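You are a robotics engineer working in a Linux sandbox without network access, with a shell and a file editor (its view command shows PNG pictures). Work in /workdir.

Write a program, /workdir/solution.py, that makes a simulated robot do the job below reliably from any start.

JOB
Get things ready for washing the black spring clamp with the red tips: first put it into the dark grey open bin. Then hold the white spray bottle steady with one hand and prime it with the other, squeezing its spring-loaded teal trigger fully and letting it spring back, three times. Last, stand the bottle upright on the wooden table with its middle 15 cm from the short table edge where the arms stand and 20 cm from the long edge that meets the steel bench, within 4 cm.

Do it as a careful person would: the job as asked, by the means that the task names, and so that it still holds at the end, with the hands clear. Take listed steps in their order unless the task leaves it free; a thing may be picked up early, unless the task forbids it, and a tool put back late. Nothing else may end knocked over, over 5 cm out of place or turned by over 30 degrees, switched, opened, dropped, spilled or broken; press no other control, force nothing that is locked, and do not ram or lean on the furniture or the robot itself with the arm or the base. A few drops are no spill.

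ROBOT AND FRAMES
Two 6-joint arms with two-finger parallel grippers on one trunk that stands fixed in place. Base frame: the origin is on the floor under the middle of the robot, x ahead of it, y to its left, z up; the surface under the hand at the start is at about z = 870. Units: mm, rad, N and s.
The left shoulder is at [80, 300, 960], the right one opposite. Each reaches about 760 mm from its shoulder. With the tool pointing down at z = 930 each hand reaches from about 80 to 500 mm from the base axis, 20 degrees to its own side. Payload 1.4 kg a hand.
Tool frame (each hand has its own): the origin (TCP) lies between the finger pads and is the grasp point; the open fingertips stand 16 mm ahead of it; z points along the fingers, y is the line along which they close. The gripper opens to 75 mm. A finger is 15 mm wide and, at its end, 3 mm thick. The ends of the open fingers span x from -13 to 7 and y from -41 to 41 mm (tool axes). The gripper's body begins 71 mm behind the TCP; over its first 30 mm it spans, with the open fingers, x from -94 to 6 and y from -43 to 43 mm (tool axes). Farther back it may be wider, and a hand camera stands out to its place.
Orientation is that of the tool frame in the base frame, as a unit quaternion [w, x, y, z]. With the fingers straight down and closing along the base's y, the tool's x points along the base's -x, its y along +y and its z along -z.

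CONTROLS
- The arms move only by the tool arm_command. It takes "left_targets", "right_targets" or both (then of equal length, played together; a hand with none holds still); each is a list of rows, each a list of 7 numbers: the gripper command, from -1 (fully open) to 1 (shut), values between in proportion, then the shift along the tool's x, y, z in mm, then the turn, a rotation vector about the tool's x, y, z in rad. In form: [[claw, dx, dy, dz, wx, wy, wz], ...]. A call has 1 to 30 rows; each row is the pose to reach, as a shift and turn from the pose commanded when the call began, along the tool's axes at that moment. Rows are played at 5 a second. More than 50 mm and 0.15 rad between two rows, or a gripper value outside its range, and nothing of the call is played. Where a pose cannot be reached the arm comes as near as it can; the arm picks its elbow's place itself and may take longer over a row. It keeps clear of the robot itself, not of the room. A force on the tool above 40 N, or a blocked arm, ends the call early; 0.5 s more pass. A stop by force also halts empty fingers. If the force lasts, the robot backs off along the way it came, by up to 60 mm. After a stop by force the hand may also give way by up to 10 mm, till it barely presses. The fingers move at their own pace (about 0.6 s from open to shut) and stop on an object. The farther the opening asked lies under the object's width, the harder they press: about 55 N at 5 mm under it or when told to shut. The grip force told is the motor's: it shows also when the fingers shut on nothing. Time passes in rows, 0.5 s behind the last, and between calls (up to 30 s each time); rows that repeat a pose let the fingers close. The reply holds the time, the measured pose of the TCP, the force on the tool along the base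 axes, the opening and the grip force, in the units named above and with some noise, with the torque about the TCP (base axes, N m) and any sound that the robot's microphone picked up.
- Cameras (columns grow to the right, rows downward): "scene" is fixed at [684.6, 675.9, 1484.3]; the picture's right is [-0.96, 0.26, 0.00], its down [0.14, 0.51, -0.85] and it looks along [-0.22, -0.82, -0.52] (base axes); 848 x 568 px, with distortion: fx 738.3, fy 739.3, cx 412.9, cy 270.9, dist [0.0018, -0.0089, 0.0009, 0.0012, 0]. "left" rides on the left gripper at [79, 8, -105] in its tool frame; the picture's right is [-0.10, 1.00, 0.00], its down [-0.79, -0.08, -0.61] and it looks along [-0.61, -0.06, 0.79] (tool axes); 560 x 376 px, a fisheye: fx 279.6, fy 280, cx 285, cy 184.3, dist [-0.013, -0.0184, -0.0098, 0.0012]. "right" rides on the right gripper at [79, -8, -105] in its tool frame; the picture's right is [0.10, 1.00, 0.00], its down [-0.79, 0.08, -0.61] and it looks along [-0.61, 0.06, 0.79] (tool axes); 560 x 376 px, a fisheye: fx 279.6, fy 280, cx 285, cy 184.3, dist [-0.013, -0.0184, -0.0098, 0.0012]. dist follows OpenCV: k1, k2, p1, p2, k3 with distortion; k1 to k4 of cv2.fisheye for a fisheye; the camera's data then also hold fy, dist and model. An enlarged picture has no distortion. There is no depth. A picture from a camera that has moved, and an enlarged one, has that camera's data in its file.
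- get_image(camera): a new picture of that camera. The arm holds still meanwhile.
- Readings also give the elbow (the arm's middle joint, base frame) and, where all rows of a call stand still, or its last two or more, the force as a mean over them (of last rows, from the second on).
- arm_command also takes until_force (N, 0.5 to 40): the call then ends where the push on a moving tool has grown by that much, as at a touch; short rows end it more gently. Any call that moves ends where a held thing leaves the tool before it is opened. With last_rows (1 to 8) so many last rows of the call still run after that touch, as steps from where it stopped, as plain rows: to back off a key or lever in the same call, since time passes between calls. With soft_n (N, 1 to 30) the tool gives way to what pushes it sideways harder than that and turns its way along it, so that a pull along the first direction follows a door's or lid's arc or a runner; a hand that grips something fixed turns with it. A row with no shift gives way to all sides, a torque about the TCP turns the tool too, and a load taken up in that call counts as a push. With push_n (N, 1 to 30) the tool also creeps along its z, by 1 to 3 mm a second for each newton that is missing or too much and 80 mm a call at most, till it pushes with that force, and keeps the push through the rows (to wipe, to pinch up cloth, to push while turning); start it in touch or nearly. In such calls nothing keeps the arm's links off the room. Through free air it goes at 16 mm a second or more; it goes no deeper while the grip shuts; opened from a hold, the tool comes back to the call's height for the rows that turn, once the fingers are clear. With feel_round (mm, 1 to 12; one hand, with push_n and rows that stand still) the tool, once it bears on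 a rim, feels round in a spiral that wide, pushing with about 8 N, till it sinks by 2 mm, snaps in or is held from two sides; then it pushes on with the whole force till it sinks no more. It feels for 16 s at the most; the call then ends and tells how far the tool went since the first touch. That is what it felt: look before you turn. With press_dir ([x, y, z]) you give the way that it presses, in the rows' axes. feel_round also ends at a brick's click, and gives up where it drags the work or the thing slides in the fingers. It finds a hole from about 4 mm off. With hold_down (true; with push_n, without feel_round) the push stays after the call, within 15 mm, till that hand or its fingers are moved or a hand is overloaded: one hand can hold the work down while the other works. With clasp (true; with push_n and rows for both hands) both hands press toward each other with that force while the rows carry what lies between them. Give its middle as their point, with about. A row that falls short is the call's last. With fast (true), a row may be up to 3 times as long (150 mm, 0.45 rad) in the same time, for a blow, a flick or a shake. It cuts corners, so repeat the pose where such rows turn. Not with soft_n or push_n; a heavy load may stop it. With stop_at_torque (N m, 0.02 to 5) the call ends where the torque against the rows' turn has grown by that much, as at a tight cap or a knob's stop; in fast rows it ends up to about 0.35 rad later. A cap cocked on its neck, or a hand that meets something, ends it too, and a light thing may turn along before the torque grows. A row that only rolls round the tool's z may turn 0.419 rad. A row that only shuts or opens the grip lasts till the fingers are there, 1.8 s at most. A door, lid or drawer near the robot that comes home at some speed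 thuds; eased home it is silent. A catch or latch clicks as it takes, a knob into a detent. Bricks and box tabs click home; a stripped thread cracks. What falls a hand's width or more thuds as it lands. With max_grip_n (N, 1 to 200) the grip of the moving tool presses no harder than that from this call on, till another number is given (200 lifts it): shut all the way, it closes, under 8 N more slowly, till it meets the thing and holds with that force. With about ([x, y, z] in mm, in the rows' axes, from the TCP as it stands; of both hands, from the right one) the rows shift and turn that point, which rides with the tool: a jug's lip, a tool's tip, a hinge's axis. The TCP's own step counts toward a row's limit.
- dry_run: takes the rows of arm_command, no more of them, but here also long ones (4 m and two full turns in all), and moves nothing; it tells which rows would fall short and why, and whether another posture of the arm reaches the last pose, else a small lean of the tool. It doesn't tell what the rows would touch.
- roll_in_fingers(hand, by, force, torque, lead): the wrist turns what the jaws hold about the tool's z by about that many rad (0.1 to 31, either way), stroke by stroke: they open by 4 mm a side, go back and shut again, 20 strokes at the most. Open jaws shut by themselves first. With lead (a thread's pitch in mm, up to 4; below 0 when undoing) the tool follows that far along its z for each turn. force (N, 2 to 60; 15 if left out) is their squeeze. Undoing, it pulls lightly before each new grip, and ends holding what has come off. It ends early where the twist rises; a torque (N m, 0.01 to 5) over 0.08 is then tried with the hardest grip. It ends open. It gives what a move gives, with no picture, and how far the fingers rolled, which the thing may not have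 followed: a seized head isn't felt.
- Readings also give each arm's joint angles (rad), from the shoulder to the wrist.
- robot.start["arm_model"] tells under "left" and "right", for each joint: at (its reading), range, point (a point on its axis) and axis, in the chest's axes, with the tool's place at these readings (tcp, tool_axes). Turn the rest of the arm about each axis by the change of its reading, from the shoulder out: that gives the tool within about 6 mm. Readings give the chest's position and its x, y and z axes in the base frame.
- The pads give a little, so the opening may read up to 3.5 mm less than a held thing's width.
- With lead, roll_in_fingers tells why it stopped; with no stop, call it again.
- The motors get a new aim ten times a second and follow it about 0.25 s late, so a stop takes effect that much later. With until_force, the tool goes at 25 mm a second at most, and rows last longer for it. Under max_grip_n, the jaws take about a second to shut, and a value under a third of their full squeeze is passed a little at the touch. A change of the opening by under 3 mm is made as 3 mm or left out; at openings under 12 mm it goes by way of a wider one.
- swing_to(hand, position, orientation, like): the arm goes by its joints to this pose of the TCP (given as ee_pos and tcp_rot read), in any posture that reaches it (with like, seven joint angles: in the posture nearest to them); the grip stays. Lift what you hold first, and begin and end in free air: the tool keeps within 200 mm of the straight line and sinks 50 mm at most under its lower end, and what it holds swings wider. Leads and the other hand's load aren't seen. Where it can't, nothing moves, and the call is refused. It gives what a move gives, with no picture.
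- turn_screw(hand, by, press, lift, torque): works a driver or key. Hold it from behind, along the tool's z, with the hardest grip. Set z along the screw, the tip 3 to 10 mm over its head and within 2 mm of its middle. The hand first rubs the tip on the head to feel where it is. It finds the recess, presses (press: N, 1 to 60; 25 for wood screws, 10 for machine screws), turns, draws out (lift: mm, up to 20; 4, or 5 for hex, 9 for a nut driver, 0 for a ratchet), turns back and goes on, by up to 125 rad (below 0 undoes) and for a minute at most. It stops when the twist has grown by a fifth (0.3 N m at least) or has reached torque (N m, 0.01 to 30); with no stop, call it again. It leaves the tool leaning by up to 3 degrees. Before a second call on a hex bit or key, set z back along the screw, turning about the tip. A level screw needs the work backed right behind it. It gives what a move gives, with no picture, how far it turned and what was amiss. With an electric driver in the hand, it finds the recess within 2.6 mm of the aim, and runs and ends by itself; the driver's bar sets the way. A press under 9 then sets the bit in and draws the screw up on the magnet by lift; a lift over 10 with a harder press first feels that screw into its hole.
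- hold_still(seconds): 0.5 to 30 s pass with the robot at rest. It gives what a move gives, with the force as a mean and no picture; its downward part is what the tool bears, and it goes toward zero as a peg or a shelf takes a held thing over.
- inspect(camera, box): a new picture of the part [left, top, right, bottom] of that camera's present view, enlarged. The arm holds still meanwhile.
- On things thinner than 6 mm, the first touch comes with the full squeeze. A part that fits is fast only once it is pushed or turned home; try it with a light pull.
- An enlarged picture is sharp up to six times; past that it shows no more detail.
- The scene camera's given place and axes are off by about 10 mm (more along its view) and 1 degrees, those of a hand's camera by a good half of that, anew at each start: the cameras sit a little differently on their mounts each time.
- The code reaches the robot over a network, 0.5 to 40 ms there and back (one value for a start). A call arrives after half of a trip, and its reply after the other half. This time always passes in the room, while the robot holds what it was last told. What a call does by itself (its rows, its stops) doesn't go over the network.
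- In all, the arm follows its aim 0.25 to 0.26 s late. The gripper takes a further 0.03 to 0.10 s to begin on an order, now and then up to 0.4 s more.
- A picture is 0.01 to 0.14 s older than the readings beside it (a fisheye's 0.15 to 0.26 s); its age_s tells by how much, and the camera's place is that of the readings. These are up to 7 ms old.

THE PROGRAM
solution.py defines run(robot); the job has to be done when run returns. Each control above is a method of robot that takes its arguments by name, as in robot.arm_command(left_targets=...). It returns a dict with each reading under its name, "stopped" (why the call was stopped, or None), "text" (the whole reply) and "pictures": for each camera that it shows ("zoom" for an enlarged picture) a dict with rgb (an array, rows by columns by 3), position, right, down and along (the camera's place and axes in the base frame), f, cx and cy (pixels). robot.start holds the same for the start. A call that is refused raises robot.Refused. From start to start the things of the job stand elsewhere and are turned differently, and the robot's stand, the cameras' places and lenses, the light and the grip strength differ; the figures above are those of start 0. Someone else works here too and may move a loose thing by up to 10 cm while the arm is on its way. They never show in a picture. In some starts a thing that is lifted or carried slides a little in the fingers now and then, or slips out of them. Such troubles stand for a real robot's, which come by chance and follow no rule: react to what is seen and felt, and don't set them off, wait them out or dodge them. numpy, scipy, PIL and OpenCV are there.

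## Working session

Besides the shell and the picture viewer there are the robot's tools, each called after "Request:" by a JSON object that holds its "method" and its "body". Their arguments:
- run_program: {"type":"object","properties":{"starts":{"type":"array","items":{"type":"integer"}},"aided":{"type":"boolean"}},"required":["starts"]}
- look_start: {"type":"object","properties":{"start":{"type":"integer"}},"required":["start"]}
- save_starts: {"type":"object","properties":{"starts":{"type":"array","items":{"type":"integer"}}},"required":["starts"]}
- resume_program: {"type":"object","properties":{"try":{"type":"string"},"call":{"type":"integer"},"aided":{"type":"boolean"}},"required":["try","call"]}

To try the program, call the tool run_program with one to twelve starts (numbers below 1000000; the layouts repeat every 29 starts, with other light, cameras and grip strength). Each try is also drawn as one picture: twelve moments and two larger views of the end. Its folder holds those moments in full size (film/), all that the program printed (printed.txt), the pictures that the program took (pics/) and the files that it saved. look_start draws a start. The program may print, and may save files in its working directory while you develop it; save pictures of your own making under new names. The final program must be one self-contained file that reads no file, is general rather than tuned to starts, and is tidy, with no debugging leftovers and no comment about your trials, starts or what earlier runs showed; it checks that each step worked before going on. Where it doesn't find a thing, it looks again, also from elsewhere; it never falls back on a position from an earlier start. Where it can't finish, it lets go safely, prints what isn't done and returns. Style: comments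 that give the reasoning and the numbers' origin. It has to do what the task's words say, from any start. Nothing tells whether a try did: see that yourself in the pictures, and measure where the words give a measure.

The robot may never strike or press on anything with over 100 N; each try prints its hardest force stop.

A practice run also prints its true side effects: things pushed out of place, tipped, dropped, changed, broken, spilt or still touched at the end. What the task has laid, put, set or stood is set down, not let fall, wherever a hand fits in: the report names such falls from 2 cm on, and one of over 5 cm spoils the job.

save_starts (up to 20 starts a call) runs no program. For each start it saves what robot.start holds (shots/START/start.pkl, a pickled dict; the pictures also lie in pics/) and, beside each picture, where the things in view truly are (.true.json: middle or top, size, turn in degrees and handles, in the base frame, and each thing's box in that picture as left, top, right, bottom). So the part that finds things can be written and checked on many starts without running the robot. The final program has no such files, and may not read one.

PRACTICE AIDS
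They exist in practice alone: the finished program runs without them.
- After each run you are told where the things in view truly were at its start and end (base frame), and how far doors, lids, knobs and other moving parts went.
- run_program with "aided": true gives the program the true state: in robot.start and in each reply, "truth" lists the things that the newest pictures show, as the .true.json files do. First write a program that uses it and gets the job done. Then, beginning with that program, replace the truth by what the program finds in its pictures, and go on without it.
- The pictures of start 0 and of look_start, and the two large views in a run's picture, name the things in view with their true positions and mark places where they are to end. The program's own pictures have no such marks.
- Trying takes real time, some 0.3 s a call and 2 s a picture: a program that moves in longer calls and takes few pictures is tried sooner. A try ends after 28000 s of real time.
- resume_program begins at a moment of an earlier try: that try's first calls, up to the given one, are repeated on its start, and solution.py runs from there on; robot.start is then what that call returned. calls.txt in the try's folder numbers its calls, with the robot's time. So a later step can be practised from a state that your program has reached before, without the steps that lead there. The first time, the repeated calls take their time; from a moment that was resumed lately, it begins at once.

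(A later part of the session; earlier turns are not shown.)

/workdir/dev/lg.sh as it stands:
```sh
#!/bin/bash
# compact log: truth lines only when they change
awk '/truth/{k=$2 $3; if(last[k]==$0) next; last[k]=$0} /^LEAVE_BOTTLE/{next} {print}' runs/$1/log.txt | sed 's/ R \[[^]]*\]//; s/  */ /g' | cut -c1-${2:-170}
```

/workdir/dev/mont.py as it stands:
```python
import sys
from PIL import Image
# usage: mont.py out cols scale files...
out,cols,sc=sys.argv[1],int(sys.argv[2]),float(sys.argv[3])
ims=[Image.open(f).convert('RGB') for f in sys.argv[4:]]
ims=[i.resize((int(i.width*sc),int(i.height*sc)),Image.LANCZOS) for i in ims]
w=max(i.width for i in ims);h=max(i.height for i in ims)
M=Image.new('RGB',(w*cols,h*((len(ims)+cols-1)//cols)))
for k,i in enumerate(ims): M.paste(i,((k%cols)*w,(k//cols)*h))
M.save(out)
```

Request:
{"method": "run_program", "body": {"starts": [16,17,18,19,20,21], "aided": true}}

```text
start 16: the program ran to its end; ended at 204 s after 82 calls; force stops 0; side effects: none; picture: runs/037_start16/film.png
truly, at the start (base frame, mm): spring clamp middle [691.0, 131.0, 879.0], turned 80.0 degrees; parts bin middle [632.0, -7.0, 910.0], turned 2.0 degrees; spray bottle middle [668.0, -170.0, 1005.0], turned 0.0 degrees; spray bottle trigger middle [631.0, -170.0, 1095.0], turned to -0.0 degrees (shut 0.0, open 20.0); work table middle [2000.0, 90.0, 435.0], turned 0.0 degrees; hold-down block middle [560.0, 136.0, 900.0], turned 10.0 degrees; routing jig middle [570.0, 505.0, 895.0], turned -2.0 degrees; hold-down block middle [750.0, 221.0, 900.0], turned 170.0 degrees; wood screw middle [812.0, -285.0, 873.0], turned 30.0 degrees; hex key middle [819.0, -386.0, 872.0], turned 0.0 degrees; hex nut middle [820.0, -320.0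, 874.0], turned 20.0 degrees; hex nut middle [817.0, -250.0, 874.0], turned 0.0 degrees; parts tub middle [795.0, 111.0, 895.0], turned 3.0 degrees; wood screw middle [825.0, -410.0, 873.0], turned 4.0 degrees
truly, at the end (base frame, mm): spring clamp middle [636.0, -29.0, 883.0], turned 92.0 degrees; parts bin middle [632.0, -7.0, 910.0], turned 2.0 degrees; spray bottle middle [598.0, -251.0, 1005.0], turned -1.0 degrees; spray bottle trigger middle [561.0, -250.0, 1095.0], turned to -0.0 degrees (shut 0.0, open 20.0); work table middle [2000.0, 90.0, 435.0], turned 0.0 degrees; hold-down block middle [560.0, 136.0, 900.0], turned 10.0 degrees; routing jig middle [570.0, 505.0, 895.0], turned -2.0 degrees; hold-down block middle [750.0, 221.0, 900.0], turned 170.0 degrees; wood screw middle [812.0, -285.0, 873.0], turned 30.0 degrees; hex nut middle [817.0, -250.0, 874.0], turned 0.0 degrees; hex key middle [819.0, -386.0, 872.0], turned 0.0 degrees; hex nut middle [820.0, -320.0, 874.0], turned 20.0 degrees
truly, parts that move: spray bottle trigger turns from 0 (shut) to 20 (open) degrees: -0 at the start, -0 to 20 on the way, -0 at the end
Done: the clamp is in the bin, and the bottle is primed and stands in its place.

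start 17: the program ran to its end; ended at 206 s after 84 calls; force stops 0; side effects: none; picture: runs/037_start17/film.png
truly, at the start (base frame, mm): spring clamp middle [691.0, 268.0, 879.0], turned 80.0 degrees; parts bin middle [571.0, 108.0, 910.0], turned 176.0 degrees; spray bottle middle [668.0, -120.0, 1005.0], turned 0.0 degrees; spray bottle trigger middle [631.0, -120.0, 1095.0], turned to -0.0 degrees (shut 0.0, open 20.0); work table middle [2000.0, 140.0, 435.0], turned 0.0 degrees; hold-down block middle [560.0, 273.0, 900.0], turned 10.0 degrees; routing jig middle [570.0, 555.0, 895.0], turned -2.0 degrees; hold-down block middle [750.0, 358.0, 900.0], turned 170.0 degrees; parts tub middle [795.0, 248.0, 895.0], turned 3.0 degrees; hex key middle [819.0, -336.0, 872.0], turned 0.0 degrees; wood screw middle [812.0, -235.0, 873.0], turned 30.0 degrees; hex nut middle [820.0, -270.0, 874.0], turned 20.0 degrees; wood screw middle [825.0, -360.0, 873.0], turned 4.0 degrees; hex nut middle [817.0, -200.0, 874.0], turned 0.0 degrees
truly, at the end (base frame, mm): spring clamp middle [572.0, 117.0, 883.0], turned 83.0 degrees; parts bin middle [571.0, 116.0, 910.0], turned 174.0 degrees; spray bottle middle [575.0, -195.0, 1005.0], turned 5.0 degrees; spray bottle trigger middle [539.0, -198.0, 1095.0], turned to -0.0 degrees (shut 0.0, open 20.0); work table middle [2000.0, 140.0, 435.0], turned 0.0 degrees; hold-down block middle [560.0, 273.0, 900.0], turned 10.0 degrees; routing jig middle [570.0, 555.0, 895.0], turned -2.0 degrees; hold-down block middle [750.0, 358.0, 900.0], turned 170.0 degrees; parts tub middle [807.0, 244.0, 895.0], turned -7.0 degrees; hex key middle [819.0, -336.0, 872.0], turned 0.0 degrees; wood screw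 middle [812.0, -235.0, 873.0], turned 30.0 degrees; hex nut middle [820.0, -270.0, 874.0], turned 20.0 degrees; hex nut middle [817.0, -200.0, 874.0], turned 0.0 degrees
truly, parts that move: spray bottle trigger turns from 0 (shut) to 20 (open) degrees: -0 at the start, -0 to 20 on the way, -0 at the end
Done: the clamp is in the bin, and the bottle is primed and stands in its place.

start 18: the program ran to its end; ended at 499 s after 208 calls; force stops 0; side effects: none; picture: runs/037_start18/film.png
truly, at the start (base frame, mm): spring clamp middle [691.0, 267.0, 879.0], turned 80.0 degrees; parts bin middle [649.0, 40.0, 910.0], turned 160.0 degrees; spray bottle middle [668.0, -120.0, 1005.0], turned 0.0 degrees; spray bottle trigger middle [631.0, -120.0, 1095.0], turned to -0.0 degrees (shut 0.0, open 20.0); work table middle [2000.0, 140.0, 435.0], turned 0.0 degrees; hold-down block middle [560.0, 272.0, 900.0], turned 10.0 degrees; routing jig middle [570.0, 555.0, 895.0], turned -2.0 degrees; hold-down block middle [750.0, 357.0, 900.0], turned 170.0 degrees; parts tub middle [795.0, 247.0, 895.0], turned 3.0 degrees; hex key middle [819.0, -336.0, 872.0], turned 0.0 degrees; wood screw middle [812.0, -235.0, 873.0], turned 30.0 degrees; hex nut middle [820.0, -270.0, 874.0], turned 20.0 degrees; hex nut middle [817.0, -200.0, 874.0], turned 0.0 degrees; wood screw middle [825.0, -360.0, 873.0], turned 4.0 degrees
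truly, at the end (base frame, mm): spring clamp middle [645.0, 27.0, 883.0], turned 70.0 degrees; parts bin middle [653.0, 40.0, 910.0], turned 160.0 degrees; spray bottle middle [598.0, -203.0, 1005.0], turned 3.0 degrees; spray bottle trigger middle [562.0, -205.0, 1095.0], turned to -0.0 degrees (shut 0.0, open 20.0); work table middle [2000.0, 140.0, 435.0], turned 0.0 degrees; hold-down block middle [560.0, 272.0, 900.0], turned 10.0 degrees; routing jig middle [570.0, 555.0, 895.0], turned -2.0 degrees; hold-down block middle [750.0, 357.0, 900.0], turned 170.0 degrees; hex key middle [819.0, -336.0, 872.0], turned 0.0 degrees; parts tub middle [809.0, 244.0, 895.0], turned -5.0 degrees; wood screw middle [812.0, -235.0, 873.0], turned 30.0 degrees; hex nut middle [820.0, -270.0, 874.0], turned 20.0 degrees; hex nut middle [817.0, -200.0, 874.0], turned 0.0 degrees
truly, parts that move: spray bottle trigger turns from 0 (shut) to 20 (open) degrees: -0 at the start, -0 to 20 on the way, -0 at the end
Trouble: stopped in row 12 (right hand): the held thing left the tool; the commanded pose is now the measured one.
Trouble: the bottle is not where it was.
Trouble: the left hand cannot get at the bottle.
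Trouble: the trigger has not gone home.
Done: the clamp is in the bin, and the bottle is primed and stands in its place.

start 19: the program ran to its end; ended at 220 s after 87 calls; force stops 0; side effects: none; picture: runs/037_start19/film.png
truly, at the start (base frame, mm): spring clamp middle [751.0, 220.0, 879.0], turned 80.0 degrees; parts bin middle [697.0, 69.0, 910.0], turned -9.0 degrees; spray bottle middle [668.0, -120.0, 1005.0], turned 0.0 degrees; spray bottle trigger middle [631.0, -120.0, 1095.0], turned to -0.0 degrees (shut 0.0, open 20.0); work table middle [2000.0, 140.0, 435.0], turned 0.0 degrees; hold-down block middle [620.0, 225.0, 900.0], turned 10.0 degrees; routing jig middle [570.0, 555.0, 895.0], turned -2.0 degrees; hold-down block middle [810.0, 310.0, 900.0], turned 170.0 degrees; hex key middle [819.0, -336.0, 872.0], turned 0.0 degrees; wood screw middle [812.0, -235.0, 873.0], turned 30.0 degrees; hex nut middle [820.0, -270.0, 874.0], turned 20.0 degrees; wood screw middle [825.0, -360.0, 873.0], turned 4.0 degrees; hex nut middle [817.0, -200.0, 874.0], turned 0.0 degrees
truly, at the end (base frame, mm): spring clamp middle [704.0, 69.0, 883.0], turned 74.0 degrees; parts bin middle [697.0, 69.0, 910.0], turned -9.0 degrees; spray bottle middle [587.0, -204.0, 1005.0], turned -1.0 degrees; spray bottle trigger middle [550.0, -203.0, 1095.0], turned to -0.0 degrees (shut 0.0, open 20.0); work table middle [2000.0, 140.0, 435.0], turned 0.0 degrees; hold-down block middle [620.0, 225.0, 900.0], turned 10.0 degrees; routing jig middle [570.0, 555.0, 895.0], turned -2.0 degrees; hold-down block middle [810.0, 310.0, 900.0], turned 170.0 degrees; hex key middle [819.0, -336.0, 872.0], turned 0.0 degrees; wood screw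 middle [812.0, -235.0, 873.0], turned 30.0 degrees; hex nut middle [820.0, -270.0, 874.0], turned 20.0 degrees; hex nut middle [817.0, -200.0, 874.0], turned 0.0 degrees; wood screw middle [825.0, -360.0, 873.0], turned 4.0 degrees
truly, parts that move: spray bottle trigger turns from 0 (shut) to 20 (open) degrees: -0 at the start, -0 to 20 on the way, -0 at the end
Done: the clamp is in the bin, and the bottle is primed and stands in its place.

start 20: the program ran to its end; ended at 252 s after 103 calls; force stops 0; side effects: none; picture: runs/037_start20/film.png
truly, at the start (base frame, mm): spring clamp middle [741.0, 130.0, 879.0], turned 80.0 degrees; parts bin middle [599.0, -39.0, 910.0], turned 4.0 degrees; spray bottle middle [718.0, -170.0, 1005.0], turned 0.0 degrees; spray bottle trigger middle [681.0, -170.0, 1095.0], turned to -0.0 degrees (shut 0.0, open 20.0); work table middle [2050.0, 90.0, 435.0], turned 0.0 degrees; hold-down block middle [610.0, 135.0, 900.0], turned 10.0 degrees; routing jig middle [620.0, 505.0, 895.0], turned -2.0 degrees; hold-down block middle [800.0, 220.0, 900.0], turned 170.0 degrees
truly, at the end (base frame, mm): spring clamp middle [602.0, -66.0, 883.0], turned 89.0 degrees; parts bin middle [600.0, -39.0, 910.0], turned 4.0 degrees; spray bottle middle [656.0, -239.0, 1005.0], turned 4.0 degrees; spray bottle trigger middle [620.0, -242.0, 1095.0], turned to -0.0 degrees (shut 0.0, open 20.0); work table middle [2050.0, 90.0, 435.0], turned 0.0 degrees; hold-down block middle [610.0, 135.0, 900.0], turned 10.0 degrees; routing jig middle [620.0, 505.0, 895.0], turned -2.0 degrees; hold-down block middle [800.0, 220.0, 900.0], turned 170.0 degrees
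truly, parts that move: spray bottle trigger turns from 0 (shut) to 20 (open) degrees: -0 at the start, -0 to 20 on the way, -0 at the end
Trouble: stopped in row 11 (right hand): the held thing left the tool; the commanded pose is now the measured one.
Done: the clamp is in the bin, and the bottle is primed and stands in its place.

start 21: the program ran to its end; ended at 251 s after 105 calls; force stops 0; side effects: none; picture: runs/037_start21/film.png
truly, at the start (base frame, mm): spring clamp middle [739.0, 170.0, 879.0], turned 80.0 degrees; parts bin middle [674.0, 30.0, 910.0], turned 97.0 degrees; spray bottle middle [668.0, -170.0, 1005.0], turned 0.0 degrees; spray bottle trigger middle [631.0, -170.0, 1095.0], turned to -0.0 degrees (shut 0.0, open 20.0); work table middle [2000.0, 90.0, 435.0], turned 0.0 degrees; hold-down block middle [608.0, 175.0, 900.0], turned 10.0 degrees; routing jig middle [570.0, 505.0, 895.0], turned -2.0 degrees; hold-down block middle [798.0, 260.0, 900.0], turned 170.0 degrees; wood screw middle [812.0, -285.0, 873.0], turned 30.0 degrees; hex key middle [819.0, -386.0, 872.0], turned 0.0 degrees; hex nut middle [817.0, -250.0, 874.0], turned 0.0 degrees; hex nut middle [820.0, -320.0, 874.0], turned 20.0 degrees; wood screw middle [825.0, -410.0, 873.0], turned 4.0 degrees
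truly, at the end (base frame, mm): spring clamp middle [672.0, 48.0, 883.0], turned 94.0 degrees; parts bin middle [674.0, 29.0, 910.0], turned 97.0 degrees; spray bottle middle [594.0, -259.0, 1005.0], turned 0.0 degrees; spray bottle trigger middle [557.0, -259.0, 1095.0], turned to -0.0 degrees (shut 0.0, open 20.0); work table middle [2000.0, 90.0, 435.0], turned 0.0 degrees; hold-down block middle [608.0, 175.0, 900.0], turned 10.0 degrees; routing jig middle [570.0, 505.0, 895.0], turned -2.0 degrees; hold-down block middle [798.0, 260.0, 900.0], turned 170.0 degrees; wood screw middle [812.0, -285.0, 873.0], turned 30.0 degrees; hex key middle [819.0, -386.0, 872.0], turned 0.0 degrees; hex nut middle [817.0, -250.0, 874.0], turned 0.0 degrees; hex nut middle [820.0, -320.0, 874.0], turned 20.0 degrees
truly, parts that move: spray bottle trigger turns from 0 (shut) to 20 (open) degrees: -0 at the start, -0 to 20 on the way, -0 at the end
Trouble: stopped in row 17 (right hand): the held thing left the tool; the commanded pose is now the measured one.
Done: the clamp is in the bin, and the bottle is primed and stands in its place.
```

```bash
cd /workdir; dev/lg.sh 037_start18 150 | sed -n '/PRIME_BOTTLE/,$p' | grep -v "^ [lr] #[0-9]* move" | grep -v "^ head" | head -110
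```

```text
PRIME_BOTTLE
 r #38 grip [75.] w 75.0 gf 0.1 shift [-0.1 -0.3 0.1] [ 0. -0.1 -0.3]
 look 15 right bottle bo 69/209 tu 100/40 err [ 6.5 -4.3 6. ] [-1.1 -1.6 -0.3] [682 -126 870|179 -0 -0]
 look 16 right bottle bo 71/212 bi? 85/13 tu 88/25 err [ 5.7 -1.6 5.8] [-1.2 -1.7 0. ] [681 -126 870|179 -0 -0]
 look 17 right bottle bo 69/214 err [ 6.6 -2. 5.1] [-1.1 -0.7 -0.1] [680 -126 870|180 -0 -0]
 r #44 grip [ 0 10] w 24.1 gf 13.8 shift [ 0.1 0.1 -0.4] [-0.1 0.1 -0.1]
 r #45 grip [ 0 200] w 23.9 gf 53.8 shift [0.1 0. 0. ] [0. 0. 0.]
 spot 3 [595 -138 870|-154 0 0]
CARRY_BOTTLE
 STOPPED stopped in row 12 (right hand): the held thing left the tool; the commanded pose is now the measured one
 truth spray bottle [[666.0, -119.0, 1005.0], 1.0, 0]
>>> Trouble: stopped in row 12 (right hand): the held thing left the tool; the commanded pose is now the measured one.
RECOVER
 truth spray bottle [[666.0, -120.0, 1005.0], 1.0, 0]
 r #47 grip [75.] w 74.9 gf 0.1 shift [0. 0.6 0.5] [ 0.1 -0.1 0.1]
 look 18 scene None bi? 0/1 bl 100/59 bl 100/91 tu 99/118 bo 93/170 
 NEW bottle [679 -126 870|-179 -0 0]
 look 19 scene None bi 99/391 bl 100/99 bl 100/91 tu 98/190 bo 94/276 
PRIME_BOTTLE
 look 20 right bottle tu 98/40 bo 80/208 err [ 7.1 -3.9 6.4] [-0.7 -1. -0.6] [679 -125 870|-180 -0 0]
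 look 21 right bottle bi? 75/12 tu 91/32 bo 77/209 err [ 5. -4.1 5.9] [-0.9 -1.3 -0.3] [678 -127 870|-179 -0 0]
 look 22 right bottle tu? 0/4 bo 70/209 err [ 5.3 -4.2 5.6] [-1. -1.2 -0.3] [677 -128 870|-179 -0 0]
 r #60 grip [ 0 10] w 24.1 gf 11.1 shift [ 1.2 1.4 -3. ] [-0.2 0.7 0.6]
 r #61 grip [ 0 200] w 23.9 gf 53.2 shift [0. 0.3 0. ] [0. 0. 0.]
 spot 3 [605 -139 870|-151 0 0]
CARRY_BOTTLE
 truth spray bottle [[588.0, -135.0, 1006.0], 30.0, 1]
 r #62 hop 79 [596 -143 1116|-150 70 -180] miss [-5.9 -2.1 -1.7] [-0.4 1.4 0.2] w 23.9
 truth spray bottle [[586.0, -136.0, 1005.0], 30.0, 0]
 r #63 grip [75.] w 75.0 gf 0.0 shift [-0.4 0.3 0.3] [0. 0. 0.]
 look 23 right bottle bi 94/67 bl 88/40 bl 98/57 tu 92/63 bo 94/204 err [ 3.1 -4.7 5.9] [-1.1 -2.5 -0.3] [595 -143 870|-152 -0 -0]
 look 24 right bottle bi 90/113 bl 92/65 bl 96/57 tu 97/75 bo 93/214 err [ 4.9 -9.7 5.4] [-1. -2.2 -0. ] [597 -144 870|-151 -0 -0]
 look 25 right bottle bi 72/126 bl 88/56 bl 96/57 tu 95/77 bo 90/208 err [ 4.7 -10.8 5.4] [-1. -2.2 -0.1] [596 -146 870|-151 -0 -0]
 look 26 right bottle bi 76/138 bl 81/48 bl 97/58 tu 95/76 bo 90/221 err [ 5.1 -11.4 4.9] [-0.9 -2.2 -0.1] [595 -147 870|-151 -0 -0]
 truth spray bottle [[586.0, -136.0, 1005.0], 29.0, 0]
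 r #72 grip [ 0 10] w 24.1 gf 10.5 shift [2. 1.3 0.6] [ 0.1 -0.4 -0. ]
 r #73 grip [ 0 200] w 23.9 gf 53.4 shift [0. 0. 0.] [0. 0. 0.]
 squeeze 0 [579 -149 1068|-61 78 -0] [-0.21]
 l #76 grip [75.] w 75.0 gf 0.0 shift [-0.2 -0.1 0.3] [-0.3 0.2 -0. ]
 look 27 left bottle bo? 7/180 err [ 14. -18.7 -26.4] [ 5.2 1.6 -1. ] [595 -147 870|-151 -0 -0]
 look 28 scene bottle bi 100/31 bl 100/39 bl 100/90 tu 98/191 bo? 0/7 [596 -145 870|-151 -0 -0]
>>> Trouble: the bottle is not where it was.
RECOVER
 r #79 grip [75.] w 74.5 gf 0.0 shift [0.1 0.2 0. ] [0. 0. 0.]
 look 29 scene None bi 100/59 bl 100/38 bl 100/90 tu 98/191 
 look 30 scene None bi 99/331 bl 100/99 bl 100/90 tu 98/191 bo 94/212 
PRIME_BOTTLE
 look 31 right bottle bi 97/109 bl 96/57 bl 96/57 tu 97/78 bo 98/179 err [ 5.1 -8.9 5.4] [-1.1 -2.1 -0.2] [598 -143 870|-151 -0 -0]
 look 32 right bottle bi 66/128 bl 87/53 bl 96/57 tu 95/75 bo 92/226 err [ 4.8 -9. 5.5] [-1. -2.3 -0.2] [597 -144 870|-152 -0 -0]
 look 33 right bottle bi 75/138 bl 83/46 bl 97/59 tu 96/79 bo 89/223 err [ 5. -8.9 5.2] [-1. -2.3 -0.2] [596 -145 870|-152 -0 -0]
 truth spray bottle [[586.0, -136.0, 1005.0], 28.0, 0]
 r #93 grip [ 0 10] w 24.1 gf 10.7 shift [2.1 1.4 1.2] [-0. -0.6 -0.4]
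 r #94 grip [ 0 200] w 23.9 gf 53.1 shift [ 0. -0.1 0.1] [0. 0. 0.]
 spot 2 [591 -143 870|-155 0 0]
CARRY_BOTTLE
 truth spray bottle [[581.0, -132.0, 1006.0], 25.0, 1]
 r #95 hop 5 [591 -141 1124|-155 61 -179] miss [-4.8 -0.4 1.2] [-0.4 0.7 -0.1] w 23.9
 truth spray bottle [[579.0, -133.0, 1005.0], 25.0, 0]
 r #96 grip [75.] w 74.8 gf 0.0 shift [-0.3 -0.3 0.2] [-0. 0.2 -0. ]
 look 34 right bottle bi 99/111 bl 100/53 bl 96/57 tu 94/85 bo 95/202 err [ 5.1 -9.7 5.6] [-0.8 -2.1 0.1] [591 -143 870|-156 0 -0]
 look 35 right bottle bi 96/110 bl 100/49 bl 98/57 tu 97/79 bo 93/199 err [ 5.4 -10. 5.2] [-0.8 -2.1 0.4] [591 -144 870|-156 0 -0]
 look 36 right bottle bi 78/128 bl 88/40 bl 96/57 tu 96/82 bo 89/225 err [ 5.6 -10.5 5.2] [-0.9 -2.1 0.1] [590 -143 870|-156 0 -0]
 look 37 right bottle bi 68/144 bl 82/34 bl 98/59 tu 94/83 bo 91/210 err [ 4.9 -10.8 5. ] [-0.9 -2.1 -0.1] [588 -144 870|-156 0 -0]
 truth spray bottle [[579.0, -133.0, 1005.0], 24.0, 0]
 r #105 grip [ 0 10] w 24.1 gf 10.8 shift [2. 0.2 2.4] [-0. -0.4 -0.1]
 r #106 grip [ 0 200] w 23.9 gf 54.0 shift [0. 0. 0.] [-0. -0. -0.2]
 squeeze 0 [572 -144 1068|-66 78 0] [-0.21]
 look 38 left bottle bo 67/103 err [ 14.4 -17.6 -25.7] [ 4.5 2.1 -0.5] [575 -144 870|-83 0 0]
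 NEW bottle [575 -144 870|-83 0 0]
 squeeze 244 [571 -160 1068|7 69 0] [-0.36]
>>> Trouble: the left hand cannot get at the bottle.
RECOVER
 r #110 grip [75.] w 75.0 gf 0.1 shift [0. 0. 0.] [0. 0. 0.2]
 look 39 scene None bi 97/71 bl 100/33 bl 99/91 tu 99/190 bo? 0/3 
 look 40 scene None bi 98/315 bl 100/99 bl 99/91 tu 99/189 bo 96/204 
 NEW bottle [590 -139 870|-157 0 0]
PRIME_BOTTLE
 look 41 right bottle bi 98/107 bl 98/46 bl 98/57 tu 98/82 bo 96/179 err [ 5.6 -7.6 5.3] [-1. -2.2 -0.1] [591 -139 870|-157 0 0]
 look 42 right bottle bi 92/122 bl 94/35 bl 96/57 tu 96/81 bo 88/203 err [ 5. -7.1 5.6] [-1. -2.2 -0.1] [590 -140 870|-157 0 0]
 look 43 right bottle bi 68/145 bl 85/33 bl 98/59 tu 96/81 bo 91/214 err [ 5.1 -7. 5.1] [-1. -2.2 -0. ] [589 -141 870|-157 0 0]
 truth spray bottle [[579.0, -133.0, 1005.0], 23.0, 0]
 r #125 grip [ 0 10] w 24.1 gf 10.9 shift [ 1.6 -0.4 0.6] [-0.4 -0.2 -0.4]
 truth spray bottle [[579.0, -133.0, 1005.0], 22.0, 0]
 r #126 grip [ 0 200] w 23.9 gf 53.3 shift [ 0.1 -0.3 0. ] [0. 0. 0.]
 spot 2 [589 -143 870|-157 0 0]
CARRY_BOTTLE
 truth spray bottle [[578.0, -135.0, 1006.0], 22.0, 1]
 r #127 hop 4 [587 -146 1122|-158 60 -180] miss [-5.1 -4.4 0.9] [-0.2 1. -0.6] w 23.9
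 truth spray bottle [[575.0, -136.0, 1005.0], 22.0, 0]
 r #128 grip [75.] w 74.6 gf 0.1 shift [-0.5 0.8 0.2] [-0. 0. 0.3]
 truth spray bottle [[575.0, -135.0, 1005.0], 22.0, 0]
 look 44 right bottle bi 98/113 bl 98/46 bl 96/57 tu 94/83 bo 94/210 err [ 5.7 -8.4 5.4] [-0.8 -2.1 0.3] [588 -145 870|-159 0 -0]
 look 45 right bottle bi 93/121 bl 100/43 bl 98/57 tu 94/81 bo 94/201 err [ 5.7 -10.8 5.1] [-0.8 -2.2 0.2] [587 -145 870|-158 0 -0]
 look 46 right bottle bi 87/133 bl 89/35 bl 96/57 tu 94/82 bo 87/207 err [ 6.1 -10.6 5.4] [-0.9 -2.1 0.1] [587 -146 870|-158 0 -0]
 look 47 right bottle bi 67/146 bl 88/26 bl 98/59 tu 99/81 bo 86/214 err [ 5.6 -11.3 5. ] [-0.9 -2.1 -0.1] [586 -146 870|-158 0 -0]
 truth spray bottle [[575.0, -135.0, 1005.0], 21.0, 0]
 r #137 grip [ 0 10] w 24.1 gf 10.9 shift [2.9 0.6 2.7] [ 0. -0.8 0. ]
 r #138 grip [ 0 200] w 23.9 gf 53.7 shift [0.1 0. 0. ] [0. 0. 0.]
 squeeze 0 [569 -146 1068|-68 78 0] [-0.21]
 look 48 left bottle bo? 5/184 err [ 14.6 -17.1 -25.6] [ 4.5 2.2 -0.5] [586 -146 870|-158 0 -0]
 look 49 scene bottle bl 100/26 bl 99/91 tu 99/189 bo 98/29 [592 -136 870|-163 0 -0]
 NEW bottle [592 -136 870|-163 0 -0]
 squeeze 0 [575 -135 1068|-73 78 0] [-0.21]
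 truth spring clamp [[643.0, 27.0, 883.0], 70.0, 0]
 look 50 left bottle bo 60/183 err [ 27. -11.1 -19.9] [2.3 2.9 7.5] [592 -136 870|-163 0 -0]
 squeeze 0 [575 -134 1068|-73 78 0] [-0.21]
 truth spring clamp [[645.0, 27.0, 883.0], 70.0, 0]
 truth spray bottle [[575.0, -136.0, 1005.0], 21.0, 0]
 truth spray bottle [[576.0, -137.0, 1005.0], 21.0, 0]
 truth spray bottle [[576.0, -139.0, 1005.0], 21.0, 0]
```

```bash
cd /workdir; dev/lg.sh 037_start18 160 | sed -n '/PINCH_CLAMP/,/PRIME_BOTTLE/p' | grep -v "^ head" | head -40; for s in 16 17 19 20 21; do echo == $s; dev/lg.sh 037_start$s 150 | grep "look.*left" | sed 's/bl[?]* [0-9/]*//g' | tail -8; done
```

```text
PINCH_CLAMP
 truth spring clamp [[694.0, 262.0, 879.0], 69.0, 0]
 l #19 grip [ 0. 40.] w 49.0 gf 31.9 shift [ 0.5 0. -0.3] [-0.1 -0.1 -0. ]
 truth spring clamp [[697.0, 263.0, 947.0], 69.0, 6]
 l #20 move 71 [700 264 956|150 51 180] miss [-1.6 -0.6 0.7] [0. 0.6 0.2] F [ 6. 1. -1.] w 49.0
LAY_CLAMP
 load 7 0.89 [ 2.5 -2.9 1.3] [ 0.5 0.2 -10.6] w 49.0 [710 259 942|69 -2 -5]
 release 10 fall 20 [648 32 908|156 43 -174] [ 1. 9. 16.] [-9. 47. -6.]
 truth spring clamp [[555.0, 100.0, 989.0], 69.0, 3]
 l #22 move 224 [554 92 998|155 50 -175] miss [ 0.9 -0.3 0.6] [-0. -0.5 -0. ] F [-1. -0. -0.] w 49.0
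 load 8 0.81 [-1.2 0.8 0.2] [ 0.7 -0.2 -0.6] w 49.0 [562 87 984|69 0 -4]
 look 9 scene None bo 93/274 bi 99/344 bl 100/78 tu 98/189 
 NEW tub [822 241 870|175 0 0]
 look 10 left bin bo 67/42 bi 100/304 bl? 8/25 tu 19/203 err [ 7.8 -7. -17.5] [4. 2. 1.9] [659 35 870|160 -0 0]
 NEW tub [822 241 870|175 0 0]
 release 8 fall 19 [648 32 907|159 42 -172] [ 1. 9. 14.] [-10. 47. -9.]
 truth spring clamp [[619.0, 57.0, 984.0], 68.0, 2]
 l #26 move 77 [615 53 991|158 48 -172] miss [ 0.6 -1.2 4.8] [-0.1 -0.5 -0.2] F [-8. 2. -3.] w 49.0
 load 11 0.86 [-0.4 0.3 0.1] [-0. 0.2 -0.2] w 49.0 [622 48 976|69 2 -1]
 look 12 left bin bo 78/68 bi 98/190 tu 94/144 err [ 14.1 -5.2 -17.5] [4.6 1.8 0.5] [660 32 870|159 -0 0]
 release 7 fall 19 [650 28 906|159 41 -170] [ 1. 10. 11.] [-12. 48. -11.]
 truth spring clamp [[646.0, 29.0, 982.0], 68.0, 5]
 l #29 move 39 [649 27 991|159 49 -169] miss [-0.7 -1.1 0.6] [-0.3 0.1 -0.1] F [-5. 3. -2.] w 49.0
 truth spring clamp [[641.0, 28.0, 902.0], 69.0, 7]
 l #30 move 81 [647 25 911|160 42 -169] miss [-2.5 -1.8 4. ] [-0.4 -0.3 -0.1] F [-6. 1. -1.] w 49.0
 truth spring clamp [[641.0, 28.0, 898.0], 69.0, 8]
 look 13 left bin bo? 81/10 bi 92/278 tu 94/35 err [ 11.8 -2.7 -18.2] [ 4.9 2.4 -1. ] [661 34 870|159 -0 0]
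LET_GO
 truth spring clamp [[641.0, 27.0, 883.0], 69.0, 0]
 l #33 grip [61.] w 61.0 gf 0.0 shift [ 1.7 -0.6 3.9] [-0.2 -0.5 0. ]
 l #34 move 108 [645 27 1016|157 51 -169] miss [ 0.7 0.2 -1.3] [ 0.2 0.1 -0.1] F [ 8. -3. 2.] w 61.0
CLAMP_IS_IN_BIN
 look 14 scene None bo 94/272 bi 98/311 bl 100/35 tu 99/71 
 red True
PRIME_BOTTLE
== 16
 look 4 left clamp bo 80/212 bi 68/383 tu 93/227   cl 93/193 err [ 5.5 -1. -8.4] [ 3.6 0. -0.4] [696 128 870|80 -0 -0]
 look 5 left clamp bo 76/250 bi 99/116 tu 83/204   cl 95/163 err [ 6.6 -1.3 -9. ] [ 3.6 0. -0.6] [696 128 870|80 -0 -0]
 look 6 left clamp bo 56/97 tu 95/112   cl 88/124 err [ 5.4 -3.9 -8.4] [ 3.5 0.4 -1.4] [697 128 870|80 -0 -0]
 look 9 left bin bo 76/340 bi 80/443 tu 93/175   err [ 4.7 -1.4 -9.3] [ 4.3 0. -0.7] [635 -10 870|2 0 -0]
 look 11 left bin bo 75/419 bi 96/233 tu 89/122   err [ 4.8 -3. -10. ] [ 4.4 -0.2 -0.6] [635 -10 870|2 0 -0]
 look 12 left bin bo 59/304 bi 97/323   err [ 4.8 -1.7 -11.4] [ 4.2 -0.1 -1.2] [636 -10 870|2 0 -0]
 look 21 left bottle bo 71/180 err [ 9.2 -14.8 -6. ] [ 1.9 -1. 3.3] [533 -213 870|-173 -0 -0]
 look 22 left bottle bo 70/161 err [ 9.4 -16.5 -6.6] [ 2. -1. 3.3] [533 -214 870|-173 -0 -0]
== 17
 look 4 left clamp bo 74/208 bi 99/188 tu 94/225   cl 93/180 err [1.3 5.4 9.9] [-2.3 -3.3 0.6] [699 272 870|80 -0 -0]
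 look 5 left clamp bo 71/174 bi 99/109 tu 86/217   cl 96/162 err [1. 7.8 8. ] [-2.5 -3.1 0.9] [699 272 870|80 -0 -0]
 look 6 left clamp bo? 75/12 tu 98/92   cl 93/125 err [2. 8. 8.] [-2.4 -3.2 0.9] [698 272 870|80 0 -0]
 look 9 left bin bo 59/197 bi 89/354 tu 67/126   err [2. 0. 9.] [-2.6 -2.2 1.5] [576 110 870|-5 0 0]
 look 11 left bin bo 65/296 bi 96/205 tu 50/191   err [1.5 1.9 7. ] [-2.7 -2.5 1.3] [576 112 870|-5 0 0]
 look 13 left bin bo? 6/47 bi 99/302   err [1.8 0.7 2.9] [-2.6 -2.5 1.8] [577 110 870|-4 0 0]
 look 22 left bottle bo 68/159 err [-12.2 1.5 13.3] [-2.2 -1.6 -5.8] [638 -136 870|-149 0 -0]
 look 23 left bottle bo 76/149 err [-11.6 0.1 13.2] [-2.2 -1.4 -5.5] [638 -136 870|-151 0 -0]
== 19
 look 5 left clamp bo 47/72 bi 94/70 tu 89/221   cl 98/138 err [ 6. 0.4 -10.1] [ 2.5 1.5 -3.4] [757 215 870|79 0 -0]
 look 6 left clamp tu 96/89   cl 83/99 err [ 5.4 0.7 -10.9] [ 2.2 1.8 -3.5] [755 216 870|79 -0 -0]
 look 9 left bin bo 44/331 bi 94/381 tu 97/190   err [ 3.5 0.2 -11.7] [ 3.4 1.8 -3. ] [699 63 870|170 -0 -0]
 look 11 left bin bo 50/436 bi 98/233 tu 95/149   err [ 3.4 -2.9 -10.4] [ 3.3 1.9 -3.2] [699 62 870|169 -0 -0]
 look 12 left bin bo 44/214 bi 94/268 tu 90/73  err [ 3.1 0.4 -12.1] [ 3.2 2.1 -4.1] [699 65 870|169 0 -0]
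 look 14 left bin bo 79/270 bi 98/340 err [ 6.8 -4.6 -10.2] [ 2.8 0.4 -2.6] [700 64 870|170 0 -0]
 look 22 left bottle bo 70/196 err [ 8.8 -6.2 -9.4] [ 2.8 -1.4 3. ] [586 -141 870|-176 0 -0]
 look 23 left bottle bo 64/172 err [ 10.5 -7.3 -11.3] [ 2.8 -1.1 3.4] [586 -143 870|-175 0 -0]
== 20
 look 4 left clamp bo 72/205 bi 99/156 tu 76/201  cl 95/166  err [ 3.5 7.2 -16. ] [-2.3 4.8 0.2] [743 128 870|80 -0 -0]
 look 5 left clamp bo 59/255 bi 96/47 tu 73/180  cl 91/132  err [ 3.2 8.1 -16.6] [-2. 5. 0.] [744 128 870|80 -0 -0]
 look 6 left clamp tu 95/38   cl 87/57 err [ -2.2 5.2 -15.4] [-2. 5.2 -1.1] [734 131 870|80 -0 -0]
 look 9 left bin bo 82/172 bi 96/265 tu 97/105   err [ 3. 10.9 -12.5] [-0.8 5. 0.1] [598 -40 870|3 0 0]
 look 11 left bin bo 93/133 bi 96/172 tu 98/86   err [ 3.2 11.4 -11.9] [-0.5 5.2 0.3] [598 -40 870|3 0 0]
 look 12 left bin bo 84/153 bi 98/254 tu? 0/2   err [ 2.6 11.6 -12.7] [-0.5 5.1 0.7] [599 -41 870|4 0 0]
 look 26 left bottle bo 87/151 err [ 17.3 -1. -17.5] [ 2.5 4.1 -2.9] [558 -217 870|-138 -0 -0]
 look 27 left bottle bo 86/143 err [ 15.7 -2.1 -18. ] [ 2.4 4.1 -4.5] [559 -217 870|-139 -0 -0]
== 21
 look 5 left clamp bo 53/76 bi? 0/5 tu 82/169   cl 91/84 err [ 3.1 0.2 -3.7] [ 1.1 0.5 -0.2] [743 168 870|80 -0 -0]
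 look 6 left clamp tu? 96/24   cl 91/54 err [ 0.8 -0. -4.4] [ 1.4 0.5 -0.7] [739 170 870|81 -0 -0]
 look 9 left bin bo 89/309 bi 98/345 tu 98/45   err [-0.8 0.4 -3.5] [ 1. 0.1 -0.7] [675 29 870|97 0 0]
 look 11 left bin bo 80/255 bi 98/306 tu 98/48   err [-1.1 -2.6 -4.4] [ 1.1 0. -0.7] [675 29 870|97 -0 0]
 look 12 left bin bo 86/89 bi 99/331 tu 92/37   err [ 0.2 -1.3 -4.2] [ 1.2 0.1 -0.6] [675 28 870|97 -0 0]
 look 14 left bin bo 61/253 bi 99/364 err [ 2.6 8.3 -2.6] [ 1.8 -0.4 -0.2] [676 38 870|97 -0 0]
 look 22 left bottle bo 83/170 err [-1. 0.5 -2.1] [ 0.8 -0. -2.5] [557 -174 870|-176 0 -0]
 look 23 left bottle bo 73/154 err [-2.6 0.2 -2. ] [ 0.7 -0.1 -2.9] [556 -173 870|-177 0 -0]
```

```bash
cd /workdir; python3 dev/mont.py /tmp/m.png 2 0.62 runs/037_start18/ov27.jpg runs/037_start18/ov50.jpg runs/037_start17/ov22.jpg runs/037_start20/ov26.jpg; dev/lg.sh 037_start18 160 | sed -n '/PRIME_BOTTLE/,$p' | grep -A12 "look 50" | tail -11;  dev/lg.sh 037_start18 160 | grep "left bottle" | tail -2; cat runs/037_start18/calls.txt | sed -n 44,48p | cut -c1-200
```

```text
 truth spring clamp [[645.0, 27.0, 883.0], 70.0, 0]
 truth spray bottle [[575.0, -136.0, 1005.0], 21.0, 0]
 l #145 move 25 [579 -128 1068|-74 78 -1] miss [ 3.2 6.3 -0.2] [-0. 0.1 -0. ] F [-7. 6. 0.] w 75.0
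 l #146 move 0 [579 -128 1068|-73 78 -0] miss [3.4 6.1 0. ] [ 0.2 -0.1 0.1] F [-7. 6. -0.] w 75.0
 l #147 move 0 [579 -128 1068|-73 78 0] miss [3.3 5.8 0.1] [ 0.2 -0.2 -0.1] F [-6. 7. 0.] w 74.9
 truth spray bottle [[576.0, -137.0, 1005.0], 21.0, 0]
 l #148 move 1 [579 -129 1069|-73 78 0] miss [3.4 4.9 0.4] [ 0.2 -0.1 0.1] F [-2. 6. 0.] w 74.9
 truth spray bottle [[576.0, -139.0, 1005.0], 21.0, 0]
 l #149 grip [ 0 45] w 32.4 gf 43.5 shift [ 4.7 -3.3 0.8] [-0.7 0.2 2.2]
 l #150 grip [75.] w 74.8 gf 0.0 shift [ 2.5 1.1 -0.6] [-0.1 -0. 0.8]
>>> Trouble: the trigger has not gone home.
 look 60 left bottle bo 73/147 err [ 22.8 -17. -18.3] [2.9 2.7 4.7] [586 -140 870|-161 0 -0]
 look 61 left bottle bo 66/153 err [ 24.7 -18. -18.1] [3.4 2.9 5.2] [587 -140 870|-161 0 -0]
44 105.0 s arm_command
45 107.0 s arm_command
46 110.2 s arm_command
47 112.0 s arm_command
48 116.9 s arm_command
```

View /tmp/m.png

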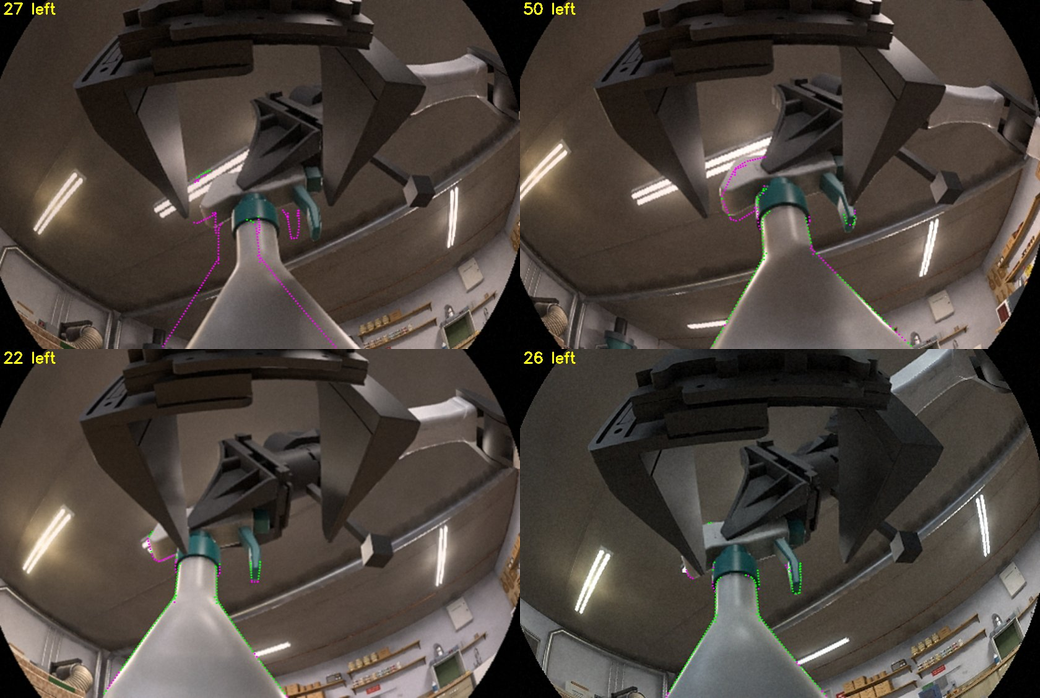

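```bash
cd /workdir; cat dev/t_err.py | head -50; cat dev/lib.py | head -30
```

```text
exec(open('/workdir/dev/lib.py').read())
import re,glob
st=start(0);K={s:Kinematics(st,s) for s in('left','right')}
num=lambda s:[float(v) for v in re.findall(r'-?\d+\.?\d*',s)]
res={}
for f in sorted(glob.glob('runs/03[2-9]_*/log.txt')+glob.glob('runs/02[23]_*/log.txt')):
    last={};prev={}
    for l in open(f):
        m=re.match(r'\s+([lr]) #\d+ (move|hop) \d+ \[([^\]]*)\]',l)
        if m:
            v=num(m[3]);last[m[1]]=pose(Rotation.from_euler('ZYX',v[3:],degrees=True).as_matrix(),v[:3])
        m=re.match(r' look \d+ (left|right) (\S+) (.*) err \[([^\]]*)\] \[([^\]]*)\]',l)
        if m and m[1][0] in last and re.search(r'\b(bo|bi|cl|bl|tu) \d',m[3]):
            k=K[m[1]];read=last[m[1][0]];T=pose(from_rotvec(np.radians(num(m[5])))@read[:3,:3],read[:3,3]+num(m[4]))
            if m[1] in prev:
                r0,T0=prev[m[1]];d,a=gap(r0,read)
                if d+200*a>150:
                    out={'tool':read@inverse(r0)@T0}
                    q0,q1=k.solve(r0)[0],k.solve(read)[0]
                    Z0,Z1=turn(2,q0[0]),turn(2,q1[0])
                    e=(apply(T0,WRIST_IN_TOOL)-apply(r0,WRIST_IN_TOOL))@Z0;r=rotvec(T0[:3,:3]@r0[:3,:3].T)@Z0
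                    R=from_rotvec(Z1@r)@read[:3,:3];out['wrist']=pose(R,apply(read,WRIST_IN_TOOL)+Z1@e-R@WRIST_IN_TOOL)
                    def J(q):
                        F=k.forward(q+1e-4*np.eye(7,6));return np.c_[F[:6,:3,3]-F[6,:3,3],100*rotvec(F[:6,:3,:3]@F[6,:3,:3].T)].T/1e-4
                    y=np.r_[T0[:3,3]-r0[:3,3],100*rotvec(T0[:3,:3]@r0[:3,:3].T)]
                    for lam in(60,150):
                        dq=np.linalg.solve(J(q0).T@J(q0)+lam**2*np.eye(6)*np.array([1,1,1,.3,.3,.3]),J(q0).T@y);rest=y-J(q0)@dq;y1=J(q1)@dq+rest
                        out['joint%d'%lam]=pose(from_rotvec(y1[3:]/100)@read[:3,:3],read[:3,3]+y1[:3])
                    out['none']=read
                    for n,P in out.items(): g=gap(P,T);res.setdefault(n,[]).append((g[0],np.degrees(g[1])))
            prev[m[1]]=read,T
for n,v in res.items(): v=np.array(v);print(n,len(v),'rms',np.sqrt((v**2).mean(0)).round(1),'p90',np.percentile(v,90,axis=0).round(1),'max',v.max(0).round(1))
import sys,glob,time;sys.path.insert(0,'/workdir/dev')
from u import *
for _f in sorted(glob.glob('/workdir/dev/src/[0-9]*.py')): exec(compile(open(_f).read(),_f,'exec'))
def start(s): return pickle.load(open(f'/workdir/shots/{s}/start.pkl','rb'))
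def truth(s):
    T={}
    for k in (s%29,s%29+29):
      for c in ['left','right','scene']:
        try: L=json.load(open(f'/workdir/shots/{k}/pics/000_{c}.true.json'))['things']
        except FileNotFoundError: continue
        for x in L: T[(x['name'],tuple(x['centre']))]=x
    out={}
    for t in T.values():
        c=t['centre'];y=np.radians(t.get('yaw',0))
        if t['name']=='spring clamp': out['clamp']=on_table(c[0],c[1],y)
        if t['name']=='parts bin': out['bin']=on_table(c[0],c[1],y)
        if t['name']=='parts tub' and c[0]<1000: out['tub']=on_table(c[0],c[1],y)
        if t['name']=='spray bottle': out['bottle']=on_table(c[0]+1.5,c[1],y+np.pi)
        if t['name']=='work table': out['table']=on_table(c[0]-1550,c[1]-540,0)
        if t['name']=='hold-down block' and c[0]<1000: out['block1' if t['yaw']<90 else 'block2']=on_table(c[0],c[1],y)
    if 'tub' not in out and 'block2' in out: out['tub']=on_table(out['block2'][0,3]+45,out['block2'][1,3]-110,np.radians(3))
    if 'block2' not in out and 'block1' in out: out['block2']=on_table(out['block1'][0,3]+190,out['block1'][1,3]+85,np.radians(170))
    if 'tub' not in out: out['tub']=on_table(out['block2'][0,3]+45,out['block2'][1,3]-110,np.radians(3))
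    return out
def overlay(W,view,scale=1,names=None):
    im=cv2.resize(view.picture['rgb'],None,fx=scale,fy=scale,interpolation=cv2.INTER_CUBIC).copy()
    for n in names or W.things():
        X,N,C=W.contour(view,n)
        if not len(X): continue
        o,h,px=view.edges(X,N,C,4);uv=view.project(X)[0]
```

```bash
cd /workdir; for s in 20 21; do echo == $s; dev/lg.sh 037_start$s 170 | grep -B6 -A7 STOPPED | grep -v "^ head"; done; dev/lg.sh 037_start18 170 | grep -A5 STOPPED | tail -2;  for s in 19 21; do dev/lg.sh 037_start$s 150 | sed -n '/^LET_GO/,/PRIME/p' | grep -v truth; done
```

```text
== 20
 truth spray bottle [[718.0, -169.0, 1005.0], 0.0, 0]
 r #48 grip [ 0 10] w 24.2 gf 11.2 shift [ 1.2 -0.4 -1.2] [0.2 0. 0.3]
 truth spray bottle [[718.0, -169.0, 1005.0], 1.0, 0]
 r #49 grip [ 0 200] w 24.0 gf 54.1 shift [ 0. 0.5 -0.1] [ 0.5 0.1 -0. ]
 spot 4 [580 -217 870|-138 0 0]
CARRY_BOTTLE
 STOPPED stopped in row 11 (right hand): the held thing left the tool; the commanded pose is now the measured one
 truth spray bottle [[718.0, -174.0, 1005.0], 2.0, 0]
>>> Trouble: stopped in row 11 (right hand): the held thing left the tool; the commanded pose is now the measured one.
RECOVER
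 r #51 grip [75.] w 74.8 gf 0.0 shift [ 0.4 0. -1.8] [0. 0. 0.]
 r #52 move 90 [596 -195 1253|27 82 20] miss [-0.3 -0.8 1.7] [ 0.1 -0.2 0.2] F [5. 0. 3.] w 74.8
 look 17 scene None bi 95/435 tu 98/233 bl 97/138 bl 96/53 cl? 44/16 bo 94/368 
 NEW bottle [722 -181 870|-180 -0 0]
== 21
 l #80 grip [75.] w 74.9 gf 0.0 shift [0. 0. 0.1] [ 0.1 -0.1 -0.1]
 l #81 move 89 [538 -79 1047|-90 78 -2] miss [ 0.4 -0. 0.7] [-0.3 0.1 -0.2] F [ 5. -2. -1.] w 74.9
STAND_BOTTLE
 l #83 move 399 [410 300 1034|180 17 180] miss [0.3 0.7 4.1] [ 0.2 -1. -0.1] F [-1. 0. -1.] w 74.9
 last 0 [596 -254 870|180 0 0]
CARRY_BOTTLE
 STOPPED stopped in row 17 (right hand): the held thing left the tool; the commanded pose is now the measured one
 truth spray bottle [[582.0, -222.0, 1005.0], 6.0, 0]
>>> Trouble: stopped in row 17 (right hand): the held thing left the tool; the commanded pose is now the measured one.
RECOVER
 r #85 grip [75.] w 74.9 gf 0.0 shift [ 0.1 -0.1 0.1] [0. 0. 0.]
 r #86 move 92 [504 -247 1231|-175 76 180] miss [-0.9 0.1 3.4] [ 0.1 -0.8 0.2] F [ 4. -0. 3.] w 74.9
 look 24 scene None bi 100/199 tu 89/126 bl 99/76 bl 100/61 bo 95/208 cl 57/20 
 NEW bottle [585 -230 870|-176 -0 -0]
 truth spray bottle [[666.0, -120.0, 1005.0], 1.0, 0]
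 r #47 grip [75.] w 74.9 gf 0.1 shift [0. 0.6 0.5] [ 0.1 -0.1 0.1]
LET_GO
 l #34 grip [58.] w 58.2 gf 0.0 shift [ 0.5 -0.6 0.8] [ 0. -0.2 -0.1]
 l #35 move 115 [684 70 1034|169 59 -172] miss [0.9 0.9 5.3] [-0.2 -0.7 0.2] F [ 5. -1. 1.] w 58.2
CLAMP_IS_IN_BIN
 look 13 scene None bo? 44/9 bi 99/206 tu 97/162 bl 99/93 bl 99/90 
 red False
 l #37 grip [0] w 0.0 gf 43.8 shift [-0.2 0. 3.5] [ 0. -0.3 -0.1]
 l #38 move 16 [674 57 1042|45 -1 130] miss [-1.6 -2. -3.4] [ 0.4 0.7 -0.4] F [ 3. -0. -0.] w 0.0
 look 14 left bin bo 79/270 bi 98/340 err [ 6.8 -4.6 -10.2] [ 2.8 0.4 -2.6] [700 64 870|170 0 -0]
 red True
PRIME_BOTTLE
LET_GO
 l #34 grip [52.] w 51.8 gf 0.0 shift [-0.5 0.6 -1. ] [0.2 0.2 0. ]
 l #35 move 112 [629 32 1072|-132 26 -131] miss [ 3.2 -1.5 2.6] [-0.4 -0.9 -0. ] F [ 1. 0. -3.] w 51.8
CLAMP_IS_IN_BIN
 look 13 scene None bo 95/141 bi 96/227 tu 98/125 bl 99/76 bl 97/63 
 red False
 l #37 grip [0] w 0.0 gf 40.4 shift [-0.8 0.5 1.7] [-0.1 -0.1 -0. ]
 l #39 move 53 [653 5 1037|56 -1 127] miss [ 1.2 -1.6 -6.7] [-0.1 0.4 -0.3] F [ 4. -2. 2.] w 0.0
 look 14 left bin bo 61/253 bi 99/364 err [ 2.6 8.3 -2.6] [ 1.8 -0.4 -0.2] [676 38 870|97 -0 0]
 NEW bin [676 38 870|97 -0 0]
 red True
PRIME_BOTTLE
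```

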